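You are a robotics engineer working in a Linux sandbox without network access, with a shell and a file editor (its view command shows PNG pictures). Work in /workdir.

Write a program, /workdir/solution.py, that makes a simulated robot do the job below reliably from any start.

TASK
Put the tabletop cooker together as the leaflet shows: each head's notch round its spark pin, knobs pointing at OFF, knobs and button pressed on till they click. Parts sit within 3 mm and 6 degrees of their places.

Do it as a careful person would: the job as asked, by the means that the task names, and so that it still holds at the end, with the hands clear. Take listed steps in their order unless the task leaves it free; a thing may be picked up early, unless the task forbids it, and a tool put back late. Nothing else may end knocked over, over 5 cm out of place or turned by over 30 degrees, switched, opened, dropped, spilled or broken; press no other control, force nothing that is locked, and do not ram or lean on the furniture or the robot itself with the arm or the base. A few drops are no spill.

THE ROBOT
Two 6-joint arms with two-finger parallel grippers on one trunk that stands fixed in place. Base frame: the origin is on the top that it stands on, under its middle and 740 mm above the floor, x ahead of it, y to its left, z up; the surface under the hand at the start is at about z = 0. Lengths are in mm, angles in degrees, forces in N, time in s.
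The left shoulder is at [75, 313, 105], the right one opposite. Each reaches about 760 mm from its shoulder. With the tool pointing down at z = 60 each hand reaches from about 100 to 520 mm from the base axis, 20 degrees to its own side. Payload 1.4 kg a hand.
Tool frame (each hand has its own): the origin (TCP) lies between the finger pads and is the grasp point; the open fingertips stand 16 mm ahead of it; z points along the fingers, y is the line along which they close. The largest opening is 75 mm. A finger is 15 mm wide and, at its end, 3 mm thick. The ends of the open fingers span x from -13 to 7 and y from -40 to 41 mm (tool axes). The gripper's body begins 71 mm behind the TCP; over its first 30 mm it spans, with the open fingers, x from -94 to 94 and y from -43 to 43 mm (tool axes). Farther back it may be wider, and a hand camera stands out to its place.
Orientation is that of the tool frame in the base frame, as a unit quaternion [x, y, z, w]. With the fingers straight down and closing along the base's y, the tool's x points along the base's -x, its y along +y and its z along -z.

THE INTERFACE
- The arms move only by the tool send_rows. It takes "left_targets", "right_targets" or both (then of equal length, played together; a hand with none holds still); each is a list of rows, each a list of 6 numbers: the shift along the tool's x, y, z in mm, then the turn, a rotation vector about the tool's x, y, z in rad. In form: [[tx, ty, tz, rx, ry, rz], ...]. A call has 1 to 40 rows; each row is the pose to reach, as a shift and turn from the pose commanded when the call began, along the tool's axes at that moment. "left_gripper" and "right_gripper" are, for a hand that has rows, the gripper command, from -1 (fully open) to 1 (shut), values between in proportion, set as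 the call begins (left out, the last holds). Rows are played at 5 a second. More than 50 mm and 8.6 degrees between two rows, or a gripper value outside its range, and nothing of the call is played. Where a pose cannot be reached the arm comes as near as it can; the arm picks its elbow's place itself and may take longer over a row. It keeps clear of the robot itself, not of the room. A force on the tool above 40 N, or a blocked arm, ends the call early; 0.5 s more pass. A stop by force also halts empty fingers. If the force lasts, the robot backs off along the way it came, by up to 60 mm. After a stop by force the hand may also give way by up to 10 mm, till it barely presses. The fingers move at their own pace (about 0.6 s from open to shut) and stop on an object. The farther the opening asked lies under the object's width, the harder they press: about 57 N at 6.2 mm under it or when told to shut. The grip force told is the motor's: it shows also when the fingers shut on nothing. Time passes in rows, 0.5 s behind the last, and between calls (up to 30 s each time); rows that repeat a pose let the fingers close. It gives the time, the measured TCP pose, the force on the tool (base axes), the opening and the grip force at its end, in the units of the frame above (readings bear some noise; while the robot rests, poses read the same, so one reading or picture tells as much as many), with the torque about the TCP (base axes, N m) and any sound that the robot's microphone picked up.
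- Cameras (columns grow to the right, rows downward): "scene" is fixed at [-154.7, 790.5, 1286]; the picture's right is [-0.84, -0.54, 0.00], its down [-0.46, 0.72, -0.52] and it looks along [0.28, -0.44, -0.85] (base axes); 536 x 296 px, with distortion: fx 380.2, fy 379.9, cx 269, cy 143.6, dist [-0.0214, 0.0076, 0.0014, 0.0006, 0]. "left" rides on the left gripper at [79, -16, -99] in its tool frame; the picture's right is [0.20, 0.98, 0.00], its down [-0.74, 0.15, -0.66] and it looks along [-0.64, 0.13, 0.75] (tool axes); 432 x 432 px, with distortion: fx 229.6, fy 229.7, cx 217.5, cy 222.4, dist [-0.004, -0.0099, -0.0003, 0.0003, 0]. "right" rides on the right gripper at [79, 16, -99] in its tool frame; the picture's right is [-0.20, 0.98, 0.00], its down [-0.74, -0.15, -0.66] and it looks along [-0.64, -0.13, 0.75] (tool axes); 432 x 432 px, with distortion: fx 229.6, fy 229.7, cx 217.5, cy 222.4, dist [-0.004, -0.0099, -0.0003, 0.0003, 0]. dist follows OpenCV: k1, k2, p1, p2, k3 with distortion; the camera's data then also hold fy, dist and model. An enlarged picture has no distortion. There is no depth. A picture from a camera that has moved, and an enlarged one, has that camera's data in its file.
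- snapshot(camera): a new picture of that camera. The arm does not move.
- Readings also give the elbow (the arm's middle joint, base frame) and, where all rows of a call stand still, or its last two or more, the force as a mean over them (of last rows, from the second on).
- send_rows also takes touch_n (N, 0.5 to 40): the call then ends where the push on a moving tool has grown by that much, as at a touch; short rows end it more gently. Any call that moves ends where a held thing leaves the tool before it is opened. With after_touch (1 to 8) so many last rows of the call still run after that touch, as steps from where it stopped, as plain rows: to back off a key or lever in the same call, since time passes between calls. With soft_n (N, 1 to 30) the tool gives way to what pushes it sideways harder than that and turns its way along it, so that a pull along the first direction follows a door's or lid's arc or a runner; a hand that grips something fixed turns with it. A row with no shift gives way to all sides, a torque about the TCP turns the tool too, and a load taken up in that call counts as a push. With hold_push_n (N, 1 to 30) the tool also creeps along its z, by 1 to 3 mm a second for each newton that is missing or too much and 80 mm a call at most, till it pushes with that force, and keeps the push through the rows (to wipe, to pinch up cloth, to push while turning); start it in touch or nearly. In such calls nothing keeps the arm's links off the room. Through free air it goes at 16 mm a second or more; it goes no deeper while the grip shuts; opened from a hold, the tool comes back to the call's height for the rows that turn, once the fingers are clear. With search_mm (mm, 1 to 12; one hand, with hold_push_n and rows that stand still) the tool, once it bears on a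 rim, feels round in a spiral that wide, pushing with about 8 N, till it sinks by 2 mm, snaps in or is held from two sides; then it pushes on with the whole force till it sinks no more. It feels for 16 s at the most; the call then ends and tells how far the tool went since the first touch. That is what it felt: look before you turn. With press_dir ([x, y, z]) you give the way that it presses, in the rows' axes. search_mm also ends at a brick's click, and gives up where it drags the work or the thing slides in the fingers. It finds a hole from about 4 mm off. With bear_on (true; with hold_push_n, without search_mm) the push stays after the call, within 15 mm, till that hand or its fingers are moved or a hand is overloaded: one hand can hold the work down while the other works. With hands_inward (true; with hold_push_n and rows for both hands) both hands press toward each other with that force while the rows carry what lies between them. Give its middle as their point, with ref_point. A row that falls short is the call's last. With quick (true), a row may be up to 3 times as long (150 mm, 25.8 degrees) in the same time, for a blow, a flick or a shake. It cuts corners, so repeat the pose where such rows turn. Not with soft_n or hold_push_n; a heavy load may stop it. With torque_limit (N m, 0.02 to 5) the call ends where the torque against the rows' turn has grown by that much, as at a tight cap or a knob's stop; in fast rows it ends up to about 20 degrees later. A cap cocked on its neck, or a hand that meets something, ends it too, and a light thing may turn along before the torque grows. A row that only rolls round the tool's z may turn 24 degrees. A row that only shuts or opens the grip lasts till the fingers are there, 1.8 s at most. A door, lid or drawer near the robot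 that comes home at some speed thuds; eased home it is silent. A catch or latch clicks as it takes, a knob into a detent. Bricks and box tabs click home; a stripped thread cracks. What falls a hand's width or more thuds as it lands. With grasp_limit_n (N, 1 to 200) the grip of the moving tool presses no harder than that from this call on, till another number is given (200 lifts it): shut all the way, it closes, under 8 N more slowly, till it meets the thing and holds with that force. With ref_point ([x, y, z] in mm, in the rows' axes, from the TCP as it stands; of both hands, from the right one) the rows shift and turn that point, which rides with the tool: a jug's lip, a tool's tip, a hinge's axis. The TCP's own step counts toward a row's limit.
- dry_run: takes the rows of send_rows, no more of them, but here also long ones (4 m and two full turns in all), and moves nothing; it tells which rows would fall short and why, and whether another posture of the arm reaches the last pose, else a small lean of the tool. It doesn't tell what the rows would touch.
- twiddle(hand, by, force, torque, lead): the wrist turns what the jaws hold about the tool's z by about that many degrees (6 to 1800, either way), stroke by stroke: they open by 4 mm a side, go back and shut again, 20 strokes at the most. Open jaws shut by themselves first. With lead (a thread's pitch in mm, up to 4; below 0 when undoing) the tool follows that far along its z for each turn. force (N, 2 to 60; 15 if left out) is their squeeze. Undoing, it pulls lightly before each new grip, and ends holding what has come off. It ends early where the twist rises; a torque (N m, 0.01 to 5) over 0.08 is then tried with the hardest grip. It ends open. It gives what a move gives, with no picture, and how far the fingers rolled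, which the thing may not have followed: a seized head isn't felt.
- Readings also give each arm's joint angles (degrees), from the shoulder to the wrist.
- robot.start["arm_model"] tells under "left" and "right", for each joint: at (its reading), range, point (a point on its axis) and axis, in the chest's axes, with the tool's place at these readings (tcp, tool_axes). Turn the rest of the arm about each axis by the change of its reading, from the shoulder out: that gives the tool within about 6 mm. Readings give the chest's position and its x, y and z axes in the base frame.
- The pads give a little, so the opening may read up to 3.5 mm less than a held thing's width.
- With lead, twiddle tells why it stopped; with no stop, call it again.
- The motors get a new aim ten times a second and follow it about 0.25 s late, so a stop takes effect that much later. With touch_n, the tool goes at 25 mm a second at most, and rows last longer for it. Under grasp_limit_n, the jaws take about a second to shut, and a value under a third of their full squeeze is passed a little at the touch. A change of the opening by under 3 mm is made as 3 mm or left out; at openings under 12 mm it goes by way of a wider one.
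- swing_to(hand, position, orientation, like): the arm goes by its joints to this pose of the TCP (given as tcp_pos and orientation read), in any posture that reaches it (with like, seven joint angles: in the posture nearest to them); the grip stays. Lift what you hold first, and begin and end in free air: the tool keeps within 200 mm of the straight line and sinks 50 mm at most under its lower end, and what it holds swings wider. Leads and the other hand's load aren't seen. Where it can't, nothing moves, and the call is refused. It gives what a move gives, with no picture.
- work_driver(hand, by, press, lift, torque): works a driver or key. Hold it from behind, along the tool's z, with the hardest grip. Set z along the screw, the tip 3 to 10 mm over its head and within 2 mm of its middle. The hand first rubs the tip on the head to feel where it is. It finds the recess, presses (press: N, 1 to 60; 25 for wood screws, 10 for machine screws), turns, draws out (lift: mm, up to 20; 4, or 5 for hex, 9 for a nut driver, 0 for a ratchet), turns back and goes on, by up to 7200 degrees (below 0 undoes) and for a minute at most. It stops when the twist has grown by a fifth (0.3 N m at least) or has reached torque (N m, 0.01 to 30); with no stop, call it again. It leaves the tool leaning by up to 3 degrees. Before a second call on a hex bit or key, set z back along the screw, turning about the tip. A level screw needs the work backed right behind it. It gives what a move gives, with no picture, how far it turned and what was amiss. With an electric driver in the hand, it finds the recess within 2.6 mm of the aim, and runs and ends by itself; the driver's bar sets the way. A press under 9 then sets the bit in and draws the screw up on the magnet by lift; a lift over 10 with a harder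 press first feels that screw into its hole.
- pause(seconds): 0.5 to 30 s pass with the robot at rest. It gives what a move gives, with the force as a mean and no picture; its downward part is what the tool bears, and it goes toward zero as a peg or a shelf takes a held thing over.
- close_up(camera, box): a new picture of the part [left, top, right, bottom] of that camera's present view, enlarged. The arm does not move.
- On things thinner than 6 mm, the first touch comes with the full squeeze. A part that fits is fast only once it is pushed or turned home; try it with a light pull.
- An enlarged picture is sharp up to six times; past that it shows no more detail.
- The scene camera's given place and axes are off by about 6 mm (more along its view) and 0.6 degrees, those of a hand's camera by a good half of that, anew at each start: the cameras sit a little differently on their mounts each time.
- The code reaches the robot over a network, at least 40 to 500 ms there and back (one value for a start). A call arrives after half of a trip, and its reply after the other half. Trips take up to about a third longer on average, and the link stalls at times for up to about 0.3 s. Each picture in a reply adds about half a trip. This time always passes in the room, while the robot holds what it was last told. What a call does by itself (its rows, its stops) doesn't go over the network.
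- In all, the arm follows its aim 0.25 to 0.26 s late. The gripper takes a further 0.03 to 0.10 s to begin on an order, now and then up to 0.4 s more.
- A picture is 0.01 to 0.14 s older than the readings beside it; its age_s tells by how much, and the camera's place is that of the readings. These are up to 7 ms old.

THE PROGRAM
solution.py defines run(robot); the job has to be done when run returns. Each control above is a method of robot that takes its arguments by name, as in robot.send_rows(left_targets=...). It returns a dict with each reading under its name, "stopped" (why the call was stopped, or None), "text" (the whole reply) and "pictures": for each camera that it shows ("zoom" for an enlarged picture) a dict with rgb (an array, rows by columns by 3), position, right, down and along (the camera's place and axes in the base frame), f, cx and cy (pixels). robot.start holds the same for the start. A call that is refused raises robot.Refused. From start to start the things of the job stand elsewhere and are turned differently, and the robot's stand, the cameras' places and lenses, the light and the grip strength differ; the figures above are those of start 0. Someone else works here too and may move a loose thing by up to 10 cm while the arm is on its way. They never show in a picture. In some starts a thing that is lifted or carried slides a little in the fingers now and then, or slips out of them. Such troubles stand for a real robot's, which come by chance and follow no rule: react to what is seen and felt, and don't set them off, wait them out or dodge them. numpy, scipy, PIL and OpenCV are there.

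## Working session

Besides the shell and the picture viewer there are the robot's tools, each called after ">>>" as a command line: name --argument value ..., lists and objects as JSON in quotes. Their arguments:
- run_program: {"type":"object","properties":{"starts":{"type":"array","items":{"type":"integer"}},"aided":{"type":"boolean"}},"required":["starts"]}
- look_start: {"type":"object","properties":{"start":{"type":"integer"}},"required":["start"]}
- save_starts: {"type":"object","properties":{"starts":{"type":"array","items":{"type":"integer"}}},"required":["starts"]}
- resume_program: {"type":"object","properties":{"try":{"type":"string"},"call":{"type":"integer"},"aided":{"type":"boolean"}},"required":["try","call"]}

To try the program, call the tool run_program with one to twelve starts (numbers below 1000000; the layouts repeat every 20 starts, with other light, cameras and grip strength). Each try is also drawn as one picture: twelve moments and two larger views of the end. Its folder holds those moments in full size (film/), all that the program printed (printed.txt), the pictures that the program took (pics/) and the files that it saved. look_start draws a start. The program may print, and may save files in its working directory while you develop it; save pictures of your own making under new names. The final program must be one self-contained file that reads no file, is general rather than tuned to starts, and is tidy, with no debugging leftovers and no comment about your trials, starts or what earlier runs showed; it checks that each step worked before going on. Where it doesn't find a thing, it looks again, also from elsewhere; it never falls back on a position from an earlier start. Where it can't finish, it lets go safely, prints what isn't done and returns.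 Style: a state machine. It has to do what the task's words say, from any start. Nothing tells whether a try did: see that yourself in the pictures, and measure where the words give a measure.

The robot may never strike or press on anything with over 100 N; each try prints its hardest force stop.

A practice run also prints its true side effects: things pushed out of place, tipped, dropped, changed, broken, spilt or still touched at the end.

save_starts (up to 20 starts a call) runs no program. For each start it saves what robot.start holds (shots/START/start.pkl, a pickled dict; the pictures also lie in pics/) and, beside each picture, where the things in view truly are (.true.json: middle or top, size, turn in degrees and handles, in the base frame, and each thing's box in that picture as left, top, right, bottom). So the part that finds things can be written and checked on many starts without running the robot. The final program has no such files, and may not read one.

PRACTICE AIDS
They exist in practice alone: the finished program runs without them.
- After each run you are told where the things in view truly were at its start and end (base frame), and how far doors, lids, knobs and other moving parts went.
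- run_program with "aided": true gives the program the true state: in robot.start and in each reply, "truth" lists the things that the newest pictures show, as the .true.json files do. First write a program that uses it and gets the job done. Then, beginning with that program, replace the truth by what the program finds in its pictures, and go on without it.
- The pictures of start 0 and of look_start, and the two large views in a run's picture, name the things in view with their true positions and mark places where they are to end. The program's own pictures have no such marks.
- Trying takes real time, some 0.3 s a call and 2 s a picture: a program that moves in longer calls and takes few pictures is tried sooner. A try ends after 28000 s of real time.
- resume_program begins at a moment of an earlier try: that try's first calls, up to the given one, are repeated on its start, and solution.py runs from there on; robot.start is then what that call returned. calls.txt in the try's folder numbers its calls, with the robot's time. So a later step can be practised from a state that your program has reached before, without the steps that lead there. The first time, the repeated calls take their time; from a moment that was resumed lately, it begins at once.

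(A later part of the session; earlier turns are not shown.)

```bash
cd /workdir; sed -n 1,129p src/d_vision.py; sed -n 14,62p src/b_solids.py
```

```text
# ---------------------------------------------------------------- fitting models to pictures


class View:
    """A picture, the pose of its camera, and the pixels that the camera's own hand covers."""

    def __init__(self, picture, camera, own=()):
        self.picture, self.rgb, self.camera = picture, picture["rgb"], camera
        self.focal = np.array([picture["f"], picture.get("fy", picture["f"])])
        self.centre = np.array([picture["cx"], picture["cy"]]) - 0.5
        self.dist, self.shrunken = picture.get("dist"), {}
        self.size = np.array(self.rgb.shape[1::-1])
        self.tone = cv2.GaussianBlur(self.rgb.astype(np.float32), (0, 0), 0.7)
        self.grain = max(0.5, float(np.median(norm(self.tone[2:] - self.tone[:-2], axis=2))) / 4)
        covered = np.zeros(self.rgb.shape[:2], np.uint8)
        for corners in own:
            outline = cv2.convexHull(self.project(corners).round().astype(np.int32))
            cv2.fillConvexPoly(covered, outline, 1)
        rim = 2 * int(2 + self.focal[0] / 200) + 1
        self.covered = cv2.dilate(covered, np.ones((rim, rim), np.uint8)) > 0

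    def project(self, points):
        p = (np.asarray(points, float) - self.camera[:3, 3]) @ self.camera[:3, :3]
        xy = p[..., :2] / np.maximum(p[..., 2:], 1.0)
        if self.dist is not None:
            k1, k2, p1, p2 = self.dist[:4]
            x, y = xy[..., 0], xy[..., 1]
            r2 = np.minimum(x * x + y * y, 2.5)
            xy = xy * (1 + k1 * r2 + k2 * r2 * r2)[..., None] + np.stack(
                [2 * p1 * x * y + p2 * (r2 + 2 * x * x), p1 * (r2 + 2 * y * y) + 2 * p2 * x * y], -1)
        return xy * self.focal + self.centre

    def shows(self, uv):
        inside = ((uv > 3) & (uv < self.size - 4)).all(-1)
        at = np.clip(uv, 0, self.size - 1).astype(int)
        return inside & ~self.covered[at[..., 1], at[..., 0]]

    def colours(self, uv):
        uv = np.clip(uv, -1, self.size).astype(np.float32)
        return cv2.remap(self.tone, uv[..., 0], uv[..., 1], cv2.INTER_CUBIC,
                         borderMode=cv2.BORDER_REPLICATE).reshape(uv.shape[:-1] + (3,))

    def slopes(self, shrink):
        """The gradients along columns and rows of each colour of the shrunken picture."""
        if shrink not in self.shrunken:
            small = cv2.resize(self.tone, None, fx=1 / shrink, fy=1 / shrink, interpolation=cv2.INTER_AREA)
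            small = np.log(cv2.GaussianBlur(small, (0, 0), 0.9) + 15)
            free = cv2.resize(np.uint8(~self.covered), small.shape[1::-1], interpolation=cv2.INTER_NEAREST)
            free = cv2.erode(free, np.ones((3, 3), np.uint8))
            self.shrunken[shrink] = np.array([cv2.Sobel(small, -1, *order).transpose(2, 0, 1) * free / 8
                                              for order in ((1, 0), (0, 1))])
        return self.shrunken[shrink]

    def scale(self, point):
        """Pixels to the mm at a point."""
        return self.focal[0] / max((point - self.camera[:3, 3]) @ self.camera[:3, 2], 20.0)


class Outline:
    """The edge points of a model that a view should show. Of dark solids, only the silhouette."""

    def __init__(self, view, solids, where, others=()):
        eye = apply(inv(where), view.camera[:3, 3])
        edges = [solid.edges(eye) for solid in solids]
        points, tangents = (np.vstack(part) for part in zip(*edges))
        dark = np.concatenate([np.full(len(e[0]), s.dark) for e, s in zip(edges, solids)])
        keep = view.shows(view.project(apply(where, points)))
        points, tangents, dark = points[keep], tangents[keep], dark[keep]

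        reach = norm(points - eye, axis=1)
        side = unit(np.cross(points - eye, tangents))
        rays = [unit(points - eye + side * s) for s in (0.04, -0.04)]
        black = [first_hit([s for s in solids if s.dark], eye, r) for r in rays]
        light = [first_hit([s for s in solids if not s.dark], eye, r) for r in rays]
        keep = np.minimum(black, light).max(0) > reach - 0.4
        keep &= ~dark | (np.isinf(black[0]) != np.isinf(black[1]))
        side[np.isinf(black[1])] *= -1
        for (blockers, at), aside in itertools.product(others, (-1.5, 1.5)):
            to = inv(at) @ where
            origin = apply(to, eye)
            rays = unit(apply(to, points + side * aside) - origin)
            black = first_hit([s for s in blockers if s.dark], origin, rays)
            light = first_hit([s for s in blockers if not s.dark], origin, rays)
            keep &= (np.minimum(black, light) > reach - 3) & (~dark | np.isinf(black))

        self.view, self.points, self.dark = view, points[keep], dark[keep]
        self.uv = view.project(apply(where, self.points))
        along = unit(view.project(apply(where, self.points + 0.1 * tangents[keep])) - self.uv)
        outward = view.project(apply(where, self.points + 0.1 * side[keep])) - self.uv
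        self.normals = np.c_[along[:, 1], -along[:, 0]]
        self.normals *= np.sign((outward * self.normals).sum(1))[:, None]

    def crossings(self, reach, most=6):
        """For each point, where edges cross its normal within the reach, and how clear they are."""
        steps = np.arange(-int(reach + 3), int(reach + 3) + 0.1, 0.5)
        line = self.uv[:, None] + self.normals[:, None] * steps[:, None]
        along = np.c_[-self.normals[:, 1], self.normals[:, 0]][:, None]
        profile = sum(self.view.colours(line + along * k) for k in (-2.4, -0.8, 0.8, 2.4)) / 4
        slope = profile[:, 2:] - profile[:, :-2]
        slope = np.where(self.dark[:, None], np.maximum(slope.mean(2) + slope.max(2), 0) / 2, norm(slope, axis=2) / 1.73)
        before, peak, after = slope[:, :-2], slope[:, 1:-1], slope[:, 2:]
        place = steps[2:-2] + 0.25 * (before - after) / np.minimum(before - 2 * peak + after, -1e-6)
        peak = np.where((peak > before) & (peak >= after), peak, 0)
        order = np.argsort(-peak, axis=1)[:, :most]
        peak, place = np.take_along_axis(peak, order, 1), np.take_along_axis(place, order, 1)
        faint = np.maximum(3 * self.view.grain, peak[:, :1] * np.where(self.dark, 0.3, 0.06)[:, None])
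        return np.where(peak > 0, place, 0), peak ** 2 / (peak ** 2 + faint ** 2)

    def agreement(self):
        """The share of the outline that lies on edges as it stands."""
        if len(self.uv) < 6:
            return 0.0
        place, clear = self.crossings(4)
        return (clear / (1 + (place / 2) ** 4)).max(1).mean()

    def best_slide(self, reach):
        """The shift in pixels, within the reach, that lays the outline best on edges, and its score."""
        shrink = max(1.0, round(reach / 11) / 2)
        span, stride = int(np.ceil(reach / shrink)), 1 + len(self.uv) // 200
        slopes = np.pad(self.view.slopes(shrink), ((0, 0), (0, 0), (span, span + 2), (span, span + 2)))
        total, cells = 0.0, ((self.uv[::stride] + 0.5) / shrink).astype(int)
        for (u, v), (nx, ny), dark in zip(cells, self.normals[::stride].tolist(), self.dark[::stride]):
            gx, gy = slopes[..., v:v + 2 * span + 1, u:u + 2 * span + 1]
            across, along = gx * nx + gy * ny, abs(gx * ny - gy * nx).sum(0)
            across = across.sum(0) if dark else abs(across).sum(0)
            total = total + across / (abs(across) + 2 * along + (0.3 if dark else 0.09))
        v, u = np.unravel_index(total.argmax(), total.shape)
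        return np.array([u - span, v - span]) * shrink, total.max() / len(cells)

class Lathe:
    """A body of revolution about an upright axis; the profile lists (radius, height)."""

    def __init__(self, profile, at=(0, 0), count=48, dark=False, plain=(), notch=None):
        self.profile, self.at, self.dark = np.array(profile, float), np.r_[at, 0.0], dark
        angle = (np.arange(count) + 0.5) * 2 * np.pi / count
        ring = np.c_[np.cos(angle), np.sin(angle), 0 * angle]
        rims = [(r, z) for i, (r, z) in enumerate(self.profile) if r > 0 and i not in plain]
        points = np.vstack([ring * r + UP * z for r, z in rims])
        keep = np.ones(len(points), bool)
        if notch:
            keep = (points[:, 0] < notch[0]) | (abs(points[:, 1]) > notch[1])
        self.points = points[keep] + self.at
        self.tangents = np.tile(np.cross(UP, ring), (len(rims), 1))[keep]
        self.walls = [(a[0], a[1], b[1]) for a, b in zip(self.profile, self.profile[1:])
                      if a[0] == b[0] > 0 and b[1] - a[1] > 3.2]
        low, high = self.profile[:, 1].min(), self.profile[:, 1].max()
        self.middle = self.at + UP * (low + high) / 2
        self.radius = np.hypot(self.profile[:, 0].max(), (high - low) / 2)

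    def edges(self, eye):
        points, tangents = [self.points], [self.tangents]
        x, y, _ = eye - self.at
        for (r, low, high), side in itertools.product(self.walls, (-1, 1)):
            angle = np.arctan2(y, x) + side * np.arccos(min(1.0, r / max(np.hypot(x, y), 1e-6)))
            foot = self.at + [r * np.cos(angle), r * np.sin(angle), 0]
            points.append(foot + np.outer(low + (high - low) * np.array([0.2, 0.5, 0.8]), UP))
            tangents.append(np.tile(UP, (3, 1)))
        return np.vstack(points), np.vstack(tangents)

    def hit(self, eye, rays):
        o = eye - self.at
        (r0, z0), (r1, z1) = self.profile[:-1].T[:, :, None], self.profile[1:].T[:, :, None]
        dd, od, oo = (rays[:, :2] ** 2).sum(1), rays[:, :2] @ o[:2], o[:2] @ o[:2]
        dz, flat = rays[:, 2], z0 == z1
        with np.errstate(all="ignore"):
            t = (z0 - o[2]) / dz
            r = np.sqrt(oo + t * (2 * od + t * dd))
            best = np.where(flat & ((r - r0) * (r - r1) <= 0) & (t > 0), t, np.inf)
            slope = (r1 - r0) / (z1 - z0)
            base = r0 + slope * (o[2] - z0)
            a, b, c = dd - (slope * dz) ** 2, od - base * slope * dz, oo - base ** 2
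            root = np.sqrt(b * b - a * c)
            for t in ((-b - root) / a, (-b + root) / a):
                z = o[2] + t * dz
                best = np.where(((z - z0) * (z - z1) <= 0) & (t > 0) & (t < best), t, best)
        return best.min(0)
```

```bash
cd /workdir; ls; ls src dev; wc -l src/*; cat dev/mk.sh; cat dev/ed.py
```

```text
dev
pics
runs
shots
solution.py
src
start0
dev:
an1.py
an2.py
an3.py
base0.py
cal1.py
cal2.py
cal3.py
ck.pkl
d0.pkl
d10.pkl
d12.pkl
d13.pkl
d16.pkl
d2.pkl
d24.pkl
d25.pkl
d31.pkl
d39.pkl
d47.pkl
data.py
det.py
det2.py
det3.py
dr1.py
ds1.py
ds2.py
ds3.py
ds4.py
ed.py
err.pkl
ex1.pkl
ex1.py
ex2.py
ex3.py
exs.pkl
exs.py
fc.py
fing.pkl
fit_cooker.py
fit_finger.py
fit_parts.py
fitlab.py
lab.py
lay.py
lead.py
lg.py
lid.pkl
lid1.py
lid2.py
lid3.py
lid4.py
lid5.py
lid6.py
m.png
mk.sh
mock.py
mont.py
ov.pkl
p1.py
p2.py
p3.py
pr1.py
pr2.py
pr3.py
prof.py
q1.py
q2.py
q3.py
q4.py
q5.py
q6.py
rec.py
rect.py
rl.py
scenes_a.png
sight.pkl
st.py
sv.pkl
sv.py
t1.py
t2.py
t3.py
t4.py
tr.py
v.sh
x1.py

src:
a_geom.py
b_solids.py
c_models.py
d_vision.py
e_plan.py
f_arm.py
g_routes.py
h_calib.py
i_find.py
j_moves.py
k_bench.py
l_job.py
   88 src/a_geom.py
  127 src/b_solids.py
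   87 src/c_models.py
  192 src/d_vision.py
   84 src/e_plan.py
  200 src/f_arm.py
   70 src/g_routes.py
   38 src/h_calib.py
  137 src/i_find.py
  125 src/j_moves.py
  173 src/k_bench.py
  324 src/l_job.py
 1645 total
#!/bin/bash
# mk.sh [extra]  : development build;  mk.sh final : the clean program
cd /workdir
if [ "$1" = final ]; then cat src/*.py | grep -v '#DBG' > solution.py; else cat src/*.py $1 dev/rec.py > solution.py; fi
python3 -m py_compile solution.py && rm -rf __pycache__
def sub(f,*prs):
    import glob
    f=glob.glob('/workdir/src/'+f+'*')[0] if '/' not in f else f
    s=open(f).read()
    for a,b in zip(prs[::2],prs[1::2]):
        assert s.count(a)==1,(a,s.count(a)); s=s.replace(a,b)
    open(f,'w').write(s)
```

```bash
cd /workdir; cat src/a_* src/b_* src/c_* src/d_*
```

```text
import collections
import enum
import functools
import itertools

import cv2
import numpy as np
from scipy.optimize import least_squares
from scipy.spatial import ConvexHull
from scipy.spatial.transform import Rotation

cv2.setNumThreads(1)

# ---------------------------------------------------------------- geometry
# Poses are 4 x 4 matrices in mm; angles are degrees, rotation vectors radians.

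UP = np.array([0.0, 0.0, 1.0])
norm = np.linalg.norm


def pose(rot=None, at=(0, 0, 0)):
    m = np.eye(4)
    if rot is not None:
        m[:3, :3] = rot
    m[:3, 3] = at
    return m


def shift(x=0.0, y=0.0, z=0.0):
    return pose(at=(x, y, z))


def rot_of(vec):
    return cv2.Rodrigues(np.array(vec, float))[0]


def vec_of(rot):
    return Rotation.from_matrix(rot[:3, :3]).as_rotvec()


def turn(axis, degrees):
    return pose(rot_of(np.eye(3)["xyz".index(axis)] * np.radians(degrees)))


def inv(m):
    return pose(m[:3, :3].T, -m[:3, :3].T @ m[:3, 3])


def apply(m, points):
    return np.asarray(points, float) @ m[:3, :3].T + m[:3, 3]


def unit(v):
    return v / np.maximum(norm(v, axis=-1, keepdims=True), 1e-9)


def nudge(m, step):
    """The pose m shifted by step[:3] and turned by step[3:] about its own origin (outer axes)."""
    return pose(rot_of(step[3:]) @ m[:3, :3], m[:3, 3] + step[:3])


def between(a, b):
    """The step that nudges pose a to pose b."""
    return np.r_[b[:3, 3] - a[:3, 3], vec_of(b[:3, :3] @ a[:3, :3].T)]


def yaw_of(m):
    return np.degrees(np.arctan2(m[1, 0] - m[0, 1], m[0, 0] + m[1, 1]))


def tilt_of(m):
    return np.degrees(np.arccos(np.clip(m[2, 2], -1, 1)))


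def upright(m, height):
    """The pose m set level at a height."""
    return shift(*m[:2, 3], height) @ turn("z", yaw_of(m))


def wrap(degrees, period=360.0):
    return (degrees + period / 2) % period - period / 2


def spread(mm, degrees):
    """Six standard deviations of a pose; each argument is one number or one for each axis."""
    return np.r_[np.ones(3) * mm, np.radians(np.ones(3) * degrees)]


# ---------------------------------------------------------------- solids
# A solid lists points and tangents on its edges, and tells how far rays go before they meet it.


def segments(ends, pitch):
    points, tangents = [], []
    for a, b in np.array(ends, float):
        n = max(2, int(round(norm(b - a) / pitch)))
        points.append(a + (b - a) * ((np.arange(n) + 0.5) / n)[:, None])
        tangents.append(np.tile(unit(b - a), (n, 1)))
    return np.vstack(points), np.vstack(tangents)


class Lathe:
    """A body of revolution about an upright axis; the profile lists (radius, height)."""

    def __init__(self, profile, at=(0, 0), count=48, dark=False, plain=(), notch=None):
        self.profile, self.at, self.dark = np.array(profile, float), np.r_[at, 0.0], dark
        angle = (np.arange(count) + 0.5) * 2 * np.pi / count
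        ring = np.c_[np.cos(angle), np.sin(angle), 0 * angle]
        rims = [(r, z) for i, (r, z) in enumerate(self.profile) if r > 0 and i not in plain]
        points = np.vstack([ring * r + UP * z for r, z in rims])
        keep = np.ones(len(points), bool)
        if notch:
            keep = (points[:, 0] < notch[0]) | (abs(points[:, 1]) > notch[1])
        self.points = points[keep] + self.at
        self.tangents = np.tile(np.cross(UP, ring), (len(rims), 1))[keep]
        self.walls = [(a[0], a[1], b[1]) for a, b in zip(self.profile, self.profile[1:])
                      if a[0] == b[0] > 0 and b[1] - a[1] > 3.2]
        low, high = self.profile[:, 1].min(), self.profile[:, 1].max()
        self.middle = self.at + UP * (low + high) / 2
        self.radius = np.hypot(self.profile[:, 0].max(), (high - low) / 2)

    def edges(self, eye):
        points, tangents = [self.points], [self.tangents]
        x, y, _ = eye - self.at
        for (r, low, high), side in itertools.product(self.walls, (-1, 1)):
            angle = np.arctan2(y, x) + side * np.arccos(min(1.0, r / max(np.hypot(x, y), 1e-6)))
            foot = self.at + [r * np.cos(angle), r * np.sin(angle), 0]
            points.append(foot + np.outer(low + (high - low) * np.array([0.2, 0.5, 0.8]), UP))
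            tangents.append(np.tile(UP, (3, 1)))
        return np.vstack(points), np.vstack(tangents)

    def hit(self, eye, rays):
        o = eye - self.at
        (r0, z0), (r1, z1) = self.profile[:-1].T[:, :, None], self.profile[1:].T[:, :, None]
        dd, od, oo = (rays[:, :2] ** 2).sum(1), rays[:, :2] @ o[:2], o[:2] @ o[:2]
        dz, flat = rays[:, 2], z0 == z1
        with np.errstate(all="ignore"):
            t = (z0 - o[2]) / dz
            r = np.sqrt(oo + t * (2 * od + t * dd))
            best = np.where(flat & ((r - r0) * (r - r1) <= 0) & (t > 0), t, np.inf)
            slope = (r1 - r0) / (z1 - z0)
            base = r0 + slope * (o[2] - z0)
            a, b, c = dd - (slope * dz) ** 2, od - base * slope * dz, oo - base ** 2
            root = np.sqrt(b * b - a * c)
            for t in ((-b - root) / a, (-b + root) / a):
                z = o[2] + t * dz
                best = np.where(((z - z0) * (z - z1) <= 0) & (t > 0) & (t < best), t, best)
        return best.min(0)


class Block:
    """A convex body, given by its corners."""

    def __init__(self, corners, pitch=4.0, dark=False):
        self.corners, self.dark = np.array(corners, float), dark
        hull = ConvexHull(self.corners)
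        self.planes = np.unique(hull.equations.round(6), axis=0)
        ends = sorted({tuple(sorted(set(hull.simplices[i]) & set(hull.simplices[j])))
                       for i, near in enumerate(hull.neighbors) for j in near
                       if hull.equations[i, :3] @ hull.equations[j, :3] < 0.9999})
        self.points, self.tangents = segments(self.corners[np.array(ends)], pitch)
        self.middle = self.corners.mean(0)
        self.radius = norm(self.corners - self.middle, axis=1).max()

    def edges(self, eye):
        return self.points, self.tangents

    def hit(self, eye, rays):
        along = self.planes[:, :3] @ rays.T
        with np.errstate(all="ignore"):
            t = -(self.planes[:, :3] @ eye + self.planes[:, 3])[:, None] / along
        enter = np.where(along < 0, t, 0).max(0)
        leave = np.where(along >= 0, t, np.inf).min(0)
        return np.where(enter < leave, enter, np.inf)


class Lines:
    """A chain of edges on another solid: the mark that tells which way a part points."""

    def __init__(self, corners):
        self.points, self.tangents = segments(list(zip(corners, corners[1:])), 1.0)
        self.dark, self.middle, self.radius = False, self.points.mean(0), 0.0

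    def edges(self, eye):
        return self.points, self.tangents

    def hit(self, eye, rays):
        return np.full(len(rays), np.inf)


def box(xs, ys, zs, yaw=0.0, bevel=0.0, **style):
    corners = np.array(list(itertools.product(xs, ys, zs)), float)
    if bevel:
        inward = np.sign(corners.mean(0) - corners) * bevel
        corners = np.vstack([corners + inward * (1 - axis) for axis in np.eye(3)])
    return Block(apply(turn("z", yaw), corners), **style)


def skin(solids):
    """Points spread over the edges of the solids."""
    points = np.vstack([solid.points for solid in solids])
    return points[np.unique((points / 2).round(), axis=0, return_index=True)[1]]


def first_hit(solids, eye, rays):
    """How far each unit ray from the eye goes before it meets one of the solids."""
    best = np.full(len(rays), np.inf)
    for solid in solids:
        to = solid.middle - eye
        near = np.flatnonzero(to @ to - (rays @ to) ** 2 < solid.radius ** 2)
        if len(near):
            best[near] = np.minimum(best[near], solid.hit(eye, rays[near]))
    return best


# ---------------------------------------------------------------- the cooker, its parts and the hand
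# The cooker's origin is the middle of its top; x points to its back, the side of the spark pins and
# of OFF. A part's origin is the middle of its underside; x points along its notch or pointer.

TOP, BOARD, OPEN = 56.0, 10.0, 75.0
BURNERS, SHAFTS, STEMS = [(40, -78), (40, 78)], [(-78, -78), (-78, 78)], [(-78, 0)]
SOCKETS = [(x + dx, y + dy) for x, y in BURNERS for dx in (-58, 58) for dy in (-58, 58)]

FITTINGS = (
    [Lathe([(8.4, 0), (8.4, 4.5), (8.05, 4.85), (5.05, 4.85), (4.7, 4.5), (4.7, 0)], at, 24, dark=True)
     for at in SOCKETS]
    + [Lathe([(30.9, 0), (30.9, 1.9), (29.9, 2.9), (14.3, 2.9), (14.3, 14.7), (13.3, 15.7), (0, 15.7)], at)
       for at in BURNERS]
    + [Lathe([(2, 2.9), (2, 23.6), (1, 24.6), (0, 24.6)], (x + 26.7, y), 8) for x, y in BURNERS]
    + [Lathe([(9, 0), (9, 0.8), (3, 0.8), (3, 11.8), (2, 12.8), (0, 12.8)], at, 24) for at in SHAFTS + STEMS])
CASING = [box((-120, 120), (-160, 160), (-TOP, 0))]
LEAFLET = [Block([(x, y, z) for y in (-207, 207) for x, z in ((5, 0), (95, 270), (220, 270), (220, 0))])]
SHELF = [box((110, 400), (-900, -610), (-TOP, 400), pitch=50)]
ARM_FOOT = [Lathe([(35, 0), (35, 150), (0, 150)]), box((-45, 50), (-130, 130), (0, 25))]
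POST = [Lathe([(45, 0), (45, 300), (0, 300)])]

# A way to hold a part: the point between the pads, the level that the fingertips keep above, the
# part's width there, and the yaws by which the hold may be turned round the part.
Hold = collections.namedtuple("Hold", "point tips width yaws", defaults=[range(0, 360, 15)])


class Kind:
    """A kind of part. It looks the same when turned by its period; a round one has period 0.

    It sits at the level over the cooker's top. On its way down it meets a pin or a rim at each
    of the heights over its seat that entries lists. Spare holds serve to shift it, not to seat it.
    """

    def __init__(self, name, places, level, entries, period, holds, solids, spare_holds=()):
        self.name, self.entries, self.period, self.holds, self.solids = name, entries, period, holds, solids
        self.seats = [shift(x, y, level) for x, y in places]
        self.skin = skin(solids)
        self.radius, self.height = norm(self.skin[:, :2], axis=1).max(), max(s.points[:, 2].max() for s in solids)
        self.middle, self.spare_holds = UP * self.height / 2, list(spare_holds)
        self.hover = max(entries[0] + 14, self.radius / 3)


DRIP_RING = Kind("drip ring", BURNERS, -0.9, (25.5, 3.8), 0, [Hold((0, y, 9), 4.5, 2.5) for y in (-53, 53)], [
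    Lathe([(54, 0), (54, 11), (52.4, 11), (52, 3), (31, 3), (31, 0)], count=72, plain=(3, 5))])
HEAD = Kind("burner head", BURNERS, 3.6, (21.7, 12.8), 360, [Hold((0, 0, 9), 3, 56, range(0, 360, 10))], [
    Lathe([(28.8, 0), (28.8, 13.3), (27.8, 14.3), (16.85, 14.3), (16.85, 19.5), (15.85, 20.5), (11.8, 20.5), (11.8, 0)],
          plain=(7,), notch=(20, 5.7)),
    Lines([(27.1, 5.7, 14.3), (21.9, 5.7, 14.3), (21.9, -5.7, 14.3), (27.1, -5.7, 14.3)])])
FLAME_RING = Kind("flame ring", BURNERS, 17.0, (7,), 0, [Hold((0, 0, 9), 3, 45)], [
    Lathe([(23.1, 0.4), (23.1, 13.7), (22.6, 14.2), (18.25, 14.2), (17.4, 13.4), (17.4, 0.7)])])
LID = Kind("lid", BURNERS, 24.9, (6.7,), 0, [Hold((0, 0, 9.5), 2.5, 52)], [
    Lathe([(0, 0), (16, 0), (16, 6.8), (24.25, 6.8), (25.3, 7.25), (25.75, 8.3), (25.75, 10.5), (25.3, 11.55),
           (24.25, 12), (0, 12)], count=108, dark=True)])
SUPPORT = Kind("pan support", BURNERS, -0.8, (5.7,), 90, [Hold((x, 0, 41), 31, 6, (0, 90, 180, 270)) for x in (-40, 42)], [
    solid for yaw in (0, 90, 180, 270) for solid in (
        box((54.3, 61.7), (-61.7, 61.7), (16.5, 24), yaw, 0.8, dark=True),
        box((54.3, 61.7), (-2.85, 2.85), (16.5, 46), yaw, 0.8, dark=True),
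        box((30.2, 61.7), (-2.85, 2.85), (36.4, 46), yaw, 0.8, dark=True),
        Lathe([(0, 0), (1.9, 0), (3.8, 1.9), (3.8, 17.5), (0, 17.5)], turn("z", yaw)[:2, :2] @ [58, 58], 12, True))])
KNOB = Kind("knob", SHAFTS, 1.5, (11.5,), 360, [Hold((0, 0, 22), 14.5, 11.5, (0, 180))], [
    Lathe([(0, 0), (17.2, 0), (17.9, 0.7), (17.9, 12.4), (17.2, 13.1), (0, 13.1)], dark=True),
    box((-18.1, 18.1), (-5.9, 5.9), (12, 27.3), bevel=1.6, dark=True, pitch=1.5),
    Lines([(17, 1.3, 27.3), (3.9, 1.3, 27.3), (3.9, -1.3, 27.3), (17, -1.3, 27.3)])],
    [Hold((0, 0, 19), 10, 35, (90, 270)), Hold((0, 0, 9), 2.5, 35)])
BUTTON = Kind("spark button", STEMS, 0.8, (12,), 0, [Hold((0, 0, 12), 5, 20)], [
    Lathe([(10, 0), (10, 16.8), (8.8, 18), (8, 18), (0, 18)], count=36)])
ORDER = [DRIP_RING, HEAD, FLAME_RING, LID, SUPPORT, KNOB, BUTTON]
STEPS = [(kind, index) for kind in ORDER for index in range(len(kind.seats))]
COVERED_BY = {HEAD: FLAME_RING, FLAME_RING: LID}
RESTS_ON, PUSH_FITS = {FLAME_RING: HEAD, LID: FLAME_RING}, (KNOB, BUTTON)

FINGER = [[(5.12, 0.12, 16), (5.12, 2.92, 16), (-5.61, 0.15, 16.11), (-5.61, 1.5, 16.11)],
          [(5.38, 0.61, -11.28), (5.38, 7.65, -11.28), (-18.05, 0.1, 1.75), (-18.05, 5, 1.75)],
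          [(6.13, 3.74, -55), (6.13, 25.47, -55), (-67.12, 3.14, -55), (-67.12, 29.34, -55)]]
SLIDE_RAIL = np.array(list(itertools.product((-94, 12), (-62, 62), (-100, -67))), float)
HAND_CORNERS = np.array([(75, 0, -115), (-25, 45, -75), (-25, -45, -75)])
PALM = np.array([(x, y, z) for z, front, side in ((-71, 94, 43), (-101, 122, 50))
                 for x in np.linspace(-94, front, 11) for y in np.linspace(-side, side, 5)])


@functools.lru_cache(maxsize=None)
def fingers(width, pitch=4.0):
    sections = np.array(FINGER) + [0, width / 2, 0]
    return [Block(np.vstack(pair) * [1, side, 1], pitch, dark=True)
            for side in (1, -1) for pair in zip(sections, sections[1:])]


# ---------------------------------------------------------------- fitting models to pictures


class View:
    """A picture, the pose of its camera, and the pixels that the camera's own hand covers."""

    def __init__(self, picture, camera, own=()):
        self.picture, self.rgb, self.camera = picture, picture["rgb"], camera
        self.focal = np.array([picture["f"], picture.get("fy", picture["f"])])
        self.centre = np.array([picture["cx"], picture["cy"]]) - 0.5
        self.dist, self.shrunken = picture.get("dist"), {}
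        self.size = np.array(self.rgb.shape[1::-1])
        self.tone = cv2.GaussianBlur(self.rgb.astype(np.float32), (0, 0), 0.7)
        self.grain = max(0.5, float(np.median(norm(self.tone[2:] - self.tone[:-2], axis=2))) / 4)
        covered = np.zeros(self.rgb.shape[:2], np.uint8)
        for corners in own:
            outline = cv2.convexHull(self.project(corners).round().astype(np.int32))
            cv2.fillConvexPoly(covered, outline, 1)
        rim = 2 * int(2 + self.focal[0] / 200) + 1
        self.covered = cv2.dilate(covered, np.ones((rim, rim), np.uint8)) > 0

    def project(self, points):
        p = (np.asarray(points, float) - self.camera[:3, 3]) @ self.camera[:3, :3]
        xy = p[..., :2] / np.maximum(p[..., 2:], 1.0)
        if self.dist is not None:
            k1, k2, p1, p2 = self.dist[:4]
            x, y = xy[..., 0], xy[..., 1]
            r2 = np.minimum(x * x + y * y, 2.5)
            xy = xy * (1 + k1 * r2 + k2 * r2 * r2)[..., None] + np.stack(
                [2 * p1 * x * y + p2 * (r2 + 2 * x * x), p1 * (r2 + 2 * y * y) + 2 * p2 * x * y], -1)
        return xy * self.focal + self.centre

    def shows(self, uv):
        inside = ((uv > 3) & (uv < self.size - 4)).all(-1)
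        at = np.clip(uv, 0, self.size - 1).astype(int)
        return inside & ~self.covered[at[..., 1], at[..., 0]]

    def colours(self, uv):
        uv = np.clip(uv, -1, self.size).astype(np.float32)
        return cv2.remap(self.tone, uv[..., 0], uv[..., 1], cv2.INTER_CUBIC,
                         borderMode=cv2.BORDER_REPLICATE).reshape(uv.shape[:-1] + (3,))

    def slopes(self, shrink):
        """The gradients along columns and rows of each colour of the shrunken picture."""
        if shrink not in self.shrunken:
            small = cv2.resize(self.tone, None, fx=1 / shrink, fy=1 / shrink, interpolation=cv2.INTER_AREA)
            small = np.log(cv2.GaussianBlur(small, (0, 0), 0.9) + 15)
            free = cv2.resize(np.uint8(~self.covered), small.shape[1::-1], interpolation=cv2.INTER_NEAREST)
            free = cv2.erode(free, np.ones((3, 3), np.uint8))
            self.shrunken[shrink] = np.array([cv2.Sobel(small, -1, *order).transpose(2, 0, 1) * free / 8
                                              for order in ((1, 0), (0, 1))])
        return self.shrunken[shrink]

    def scale(self, point):
        """Pixels to the mm at a point."""
        return self.focal[0] / max((point - self.camera[:3, 3]) @ self.camera[:3, 2], 20.0)


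class Outline:
    """The edge points of a model that a view should show. Of dark solids, only the silhouette."""

    def __init__(self, view, solids, where, others=()):
        eye = apply(inv(where), view.camera[:3, 3])
        edges = [solid.edges(eye) for solid in solids]
        points, tangents = (np.vstack(part) for part in zip(*edges))
        dark = np.concatenate([np.full(len(e[0]), s.dark) for e, s in zip(edges, solids)])
        keep = view.shows(view.project(apply(where, points)))
        points, tangents, dark = points[keep], tangents[keep], dark[keep]

        reach = norm(points - eye, axis=1)
        side = unit(np.cross(points - eye, tangents))
        rays = [unit(points - eye + side * s) for s in (0.04, -0.04)]
        black = [first_hit([s for s in solids if s.dark], eye, r) for r in rays]
        light = [first_hit([s for s in solids if not s.dark], eye, r) for r in rays]
        keep = np.minimum(black, light).max(0) > reach - 0.4
        keep &= ~dark | (np.isinf(black[0]) != np.isinf(black[1]))
        side[np.isinf(black[1])] *= -1
        for (blockers, at), aside in itertools.product(others, (-1.5, 1.5)):
            to = inv(at) @ where
            origin = apply(to, eye)
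            rays = unit(apply(to, points + side * aside) - origin)
            black = first_hit([s for s in blockers if s.dark], origin, rays)
            light = first_hit([s for s in blockers if not s.dark], origin, rays)
            keep &= (np.minimum(black, light) > reach - 3) & (~dark | np.isinf(black))

        self.view, self.points, self.dark = view, points[keep], dark[keep]
        self.uv = view.project(apply(where, self.points))
        along = unit(view.project(apply(where, self.points + 0.1 * tangents[keep])) - self.uv)
        outward = view.project(apply(where, self.points + 0.1 * side[keep])) - self.uv
        self.normals = np.c_[along[:, 1], -along[:, 0]]
        self.normals *= np.sign((outward * self.normals).sum(1))[:, None]

    def crossings(self, reach, most=6):
        """For each point, where edges cross its normal within the reach, and how clear they are."""
        steps = np.arange(-int(reach + 3), int(reach + 3) + 0.1, 0.5)
        line = self.uv[:, None] + self.normals[:, None] * steps[:, None]
        along = np.c_[-self.normals[:, 1], self.normals[:, 0]][:, None]
        profile = sum(self.view.colours(line + along * k) for k in (-2.4, -0.8, 0.8, 2.4)) / 4
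        slope = profile[:, 2:] - profile[:, :-2]
        slope = np.where(self.dark[:, None], np.maximum(slope.mean(2) + slope.max(2), 0) / 2, norm(slope, axis=2) / 1.73)
        before, peak, after = slope[:, :-2], slope[:, 1:-1], slope[:, 2:]
        place = steps[2:-2] + 0.25 * (before - after) / np.minimum(before - 2 * peak + after, -1e-6)
        peak = np.where((peak > before) & (peak >= after), peak, 0)
        order = np.argsort(-peak, axis=1)[:, :most]
        peak, place = np.take_along_axis(peak, order, 1), np.take_along_axis(place, order, 1)
        faint = np.maximum(3 * self.view.grain, peak[:, :1] * np.where(self.dark, 0.3, 0.06)[:, None])
        return np.where(peak > 0, place, 0), peak ** 2 / (peak ** 2 + faint ** 2)

    def agreement(self):
        """The share of the outline that lies on edges as it stands."""
        if len(self.uv) < 6:
            return 0.0
        place, clear = self.crossings(4)
        return (clear / (1 + (place / 2) ** 4)).max(1).mean()

    def best_slide(self, reach):
        """The shift in pixels, within the reach, that lays the outline best on edges, and its score."""
        shrink = max(1.0, round(reach / 11) / 2)
        span, stride = int(np.ceil(reach / shrink)), 1 + len(self.uv) // 200
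        slopes = np.pad(self.view.slopes(shrink), ((0, 0), (0, 0), (span, span + 2), (span, span + 2)))
        total, cells = 0.0, ((self.uv[::stride] + 0.5) / shrink).astype(int)
        for (u, v), (nx, ny), dark in zip(cells, self.normals[::stride].tolist(), self.dark[::stride]):
            gx, gy = slopes[..., v:v + 2 * span + 1, u:u + 2 * span + 1]
            across, along = gx * nx + gy * ny, abs(gx * ny - gy * nx).sum(0)
            across = across.sum(0) if dark else abs(across).sum(0)
            total = total + across / (abs(across) + 2 * along + (0.3 if dark else 0.09))
        v, u = np.unravel_index(total.argmax(), total.shape)
        return np.array([u - span, v - span]) * shrink, total.max() / len(cells)


SHARP = (2.0, 1.0, 0.4)
Fit = collections.namedtuple("Fit", "pose support count doubt")


def slide(view, solids, where, reach, others=()):
    """The pose shifted across the view, by at most reach mm, to where it matches best, and its score."""
    outline = Outline(view, solids, where, others)
    if len(outline.uv) < 10:
        return where, 0.0
    scale = view.scale(apply(where, outline.points.mean(0)))
    pixels, score = outline.best_slide(reach * scale)
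    return shift(*view.camera[:3, :2] @ pixels / scale) @ where, score


def fit(views, solids, start, leeway, others=(), prior=None, blur=(2.5, 1.0, 0.4)):
    """Refine a model's pose against the edges in the views.

    leeway gives the standard deviations about the prior pose. Each round scatters many guesses by
    its blur (mm), pulls each onto the nearest edges and keeps the best. The result tells the share
    of the outline that lies on edges (support), its number of points and the pose's covariance.
    """
    result = Fit(start, 0.0, 0, np.diag(leeway ** 2))
    prior, stiffness = start if prior is None else prior, np.diag(leeway ** -2.0)
    scatter = np.random.default_rng(0).normal(size=(40, 6)) * np.linspace(0, 0.7, 40)[:, None]
    for mm in blur:
        where, rows = result.pose, []
        for view in views:
            outline = Outline(view, solids, where, others)
            if len(outline.uv) >= 6:
                scale = view.scale(apply(where, outline.points.mean(0)))
                fine = max(0.55, 0.11 * scale)
                place, clear = outline.crossings(3 * mm * scale)
                moved = [view.project(apply(nudge(where, step), outline.points)) for step in np.eye(6) * 1e-4]
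                jacobian = ((moved - outline.uv) * outline.normals).sum(2).T / 1e-4
                rows.append((jacobian / fine, place / fine, clear, np.full(len(place), max(1.0, mm * scale / fine))))
        if not rows:
            return result._replace(support=0.0, count=0)
        jacobian, place, clear, coarse = (np.concatenate(part) for part in zip(*rows))
        place, clear, back = place.T.astype(np.float32), clear.T.astype(np.float32), between(where, prior)
        products = (jacobian[:, :, None] * jacobian[:, None]).reshape(-1, 36)
        reach = np.linalg.inv((coarse ** -2 @ products).reshape(6, 6) / len(coarse) + stiffness / 2)
        steps = scatter @ np.linalg.cholesky((reach + reach.T) / 2).T
        for share in (0.6, 0.45, 0.3, 0.2, 0.12, 0.0, 0.0):
            width = np.maximum(1.2, share * coarse).astype(np.float32)
            miss = (place[:, None] - (steps @ jacobian.T).astype(np.float32)) / width
            weight = clear[:, None] / (1 + miss * miss) ** 2 / width ** 2
            hessian = (weight.sum(0) @ products).reshape(-1, 6, 6) + stiffness
            pull = (weight * place[:, None]).sum(0) @ jacobian + stiffness @ back
            steps = np.linalg.solve(hessian, pull[..., None])[..., 0]
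        hits = (clear[:, None] / (1 + (miss / 1.2) ** 4)).max(0).sum(1)
        best = np.argmax(hits - (((steps - back) / leeway) ** 2).sum(1))
        result = Fit(nudge(where, steps[best]), hits[best] / len(coarse), len(coarse), np.linalg.inv(hessian[best]))
    return result


def fits_near(views, solids, guesses, reach, leeway, others=(), blur=(3.0, 2.0, 1.0, 0.4), prior=None):
    """Fits that begin within reach mm of the likeliest of the guesses, the best first."""
    starts = sorted((slide(views[0], solids, guess, reach, others) for guess in guesses), key=lambda s: -s[1])
    fits = [fit(views, solids, start, leeway, others, prior, blur) for start, _ in starts[:8]]
    return sorted(fits, key=lambda found: -found.support * found.count / (found.count + 10))
```

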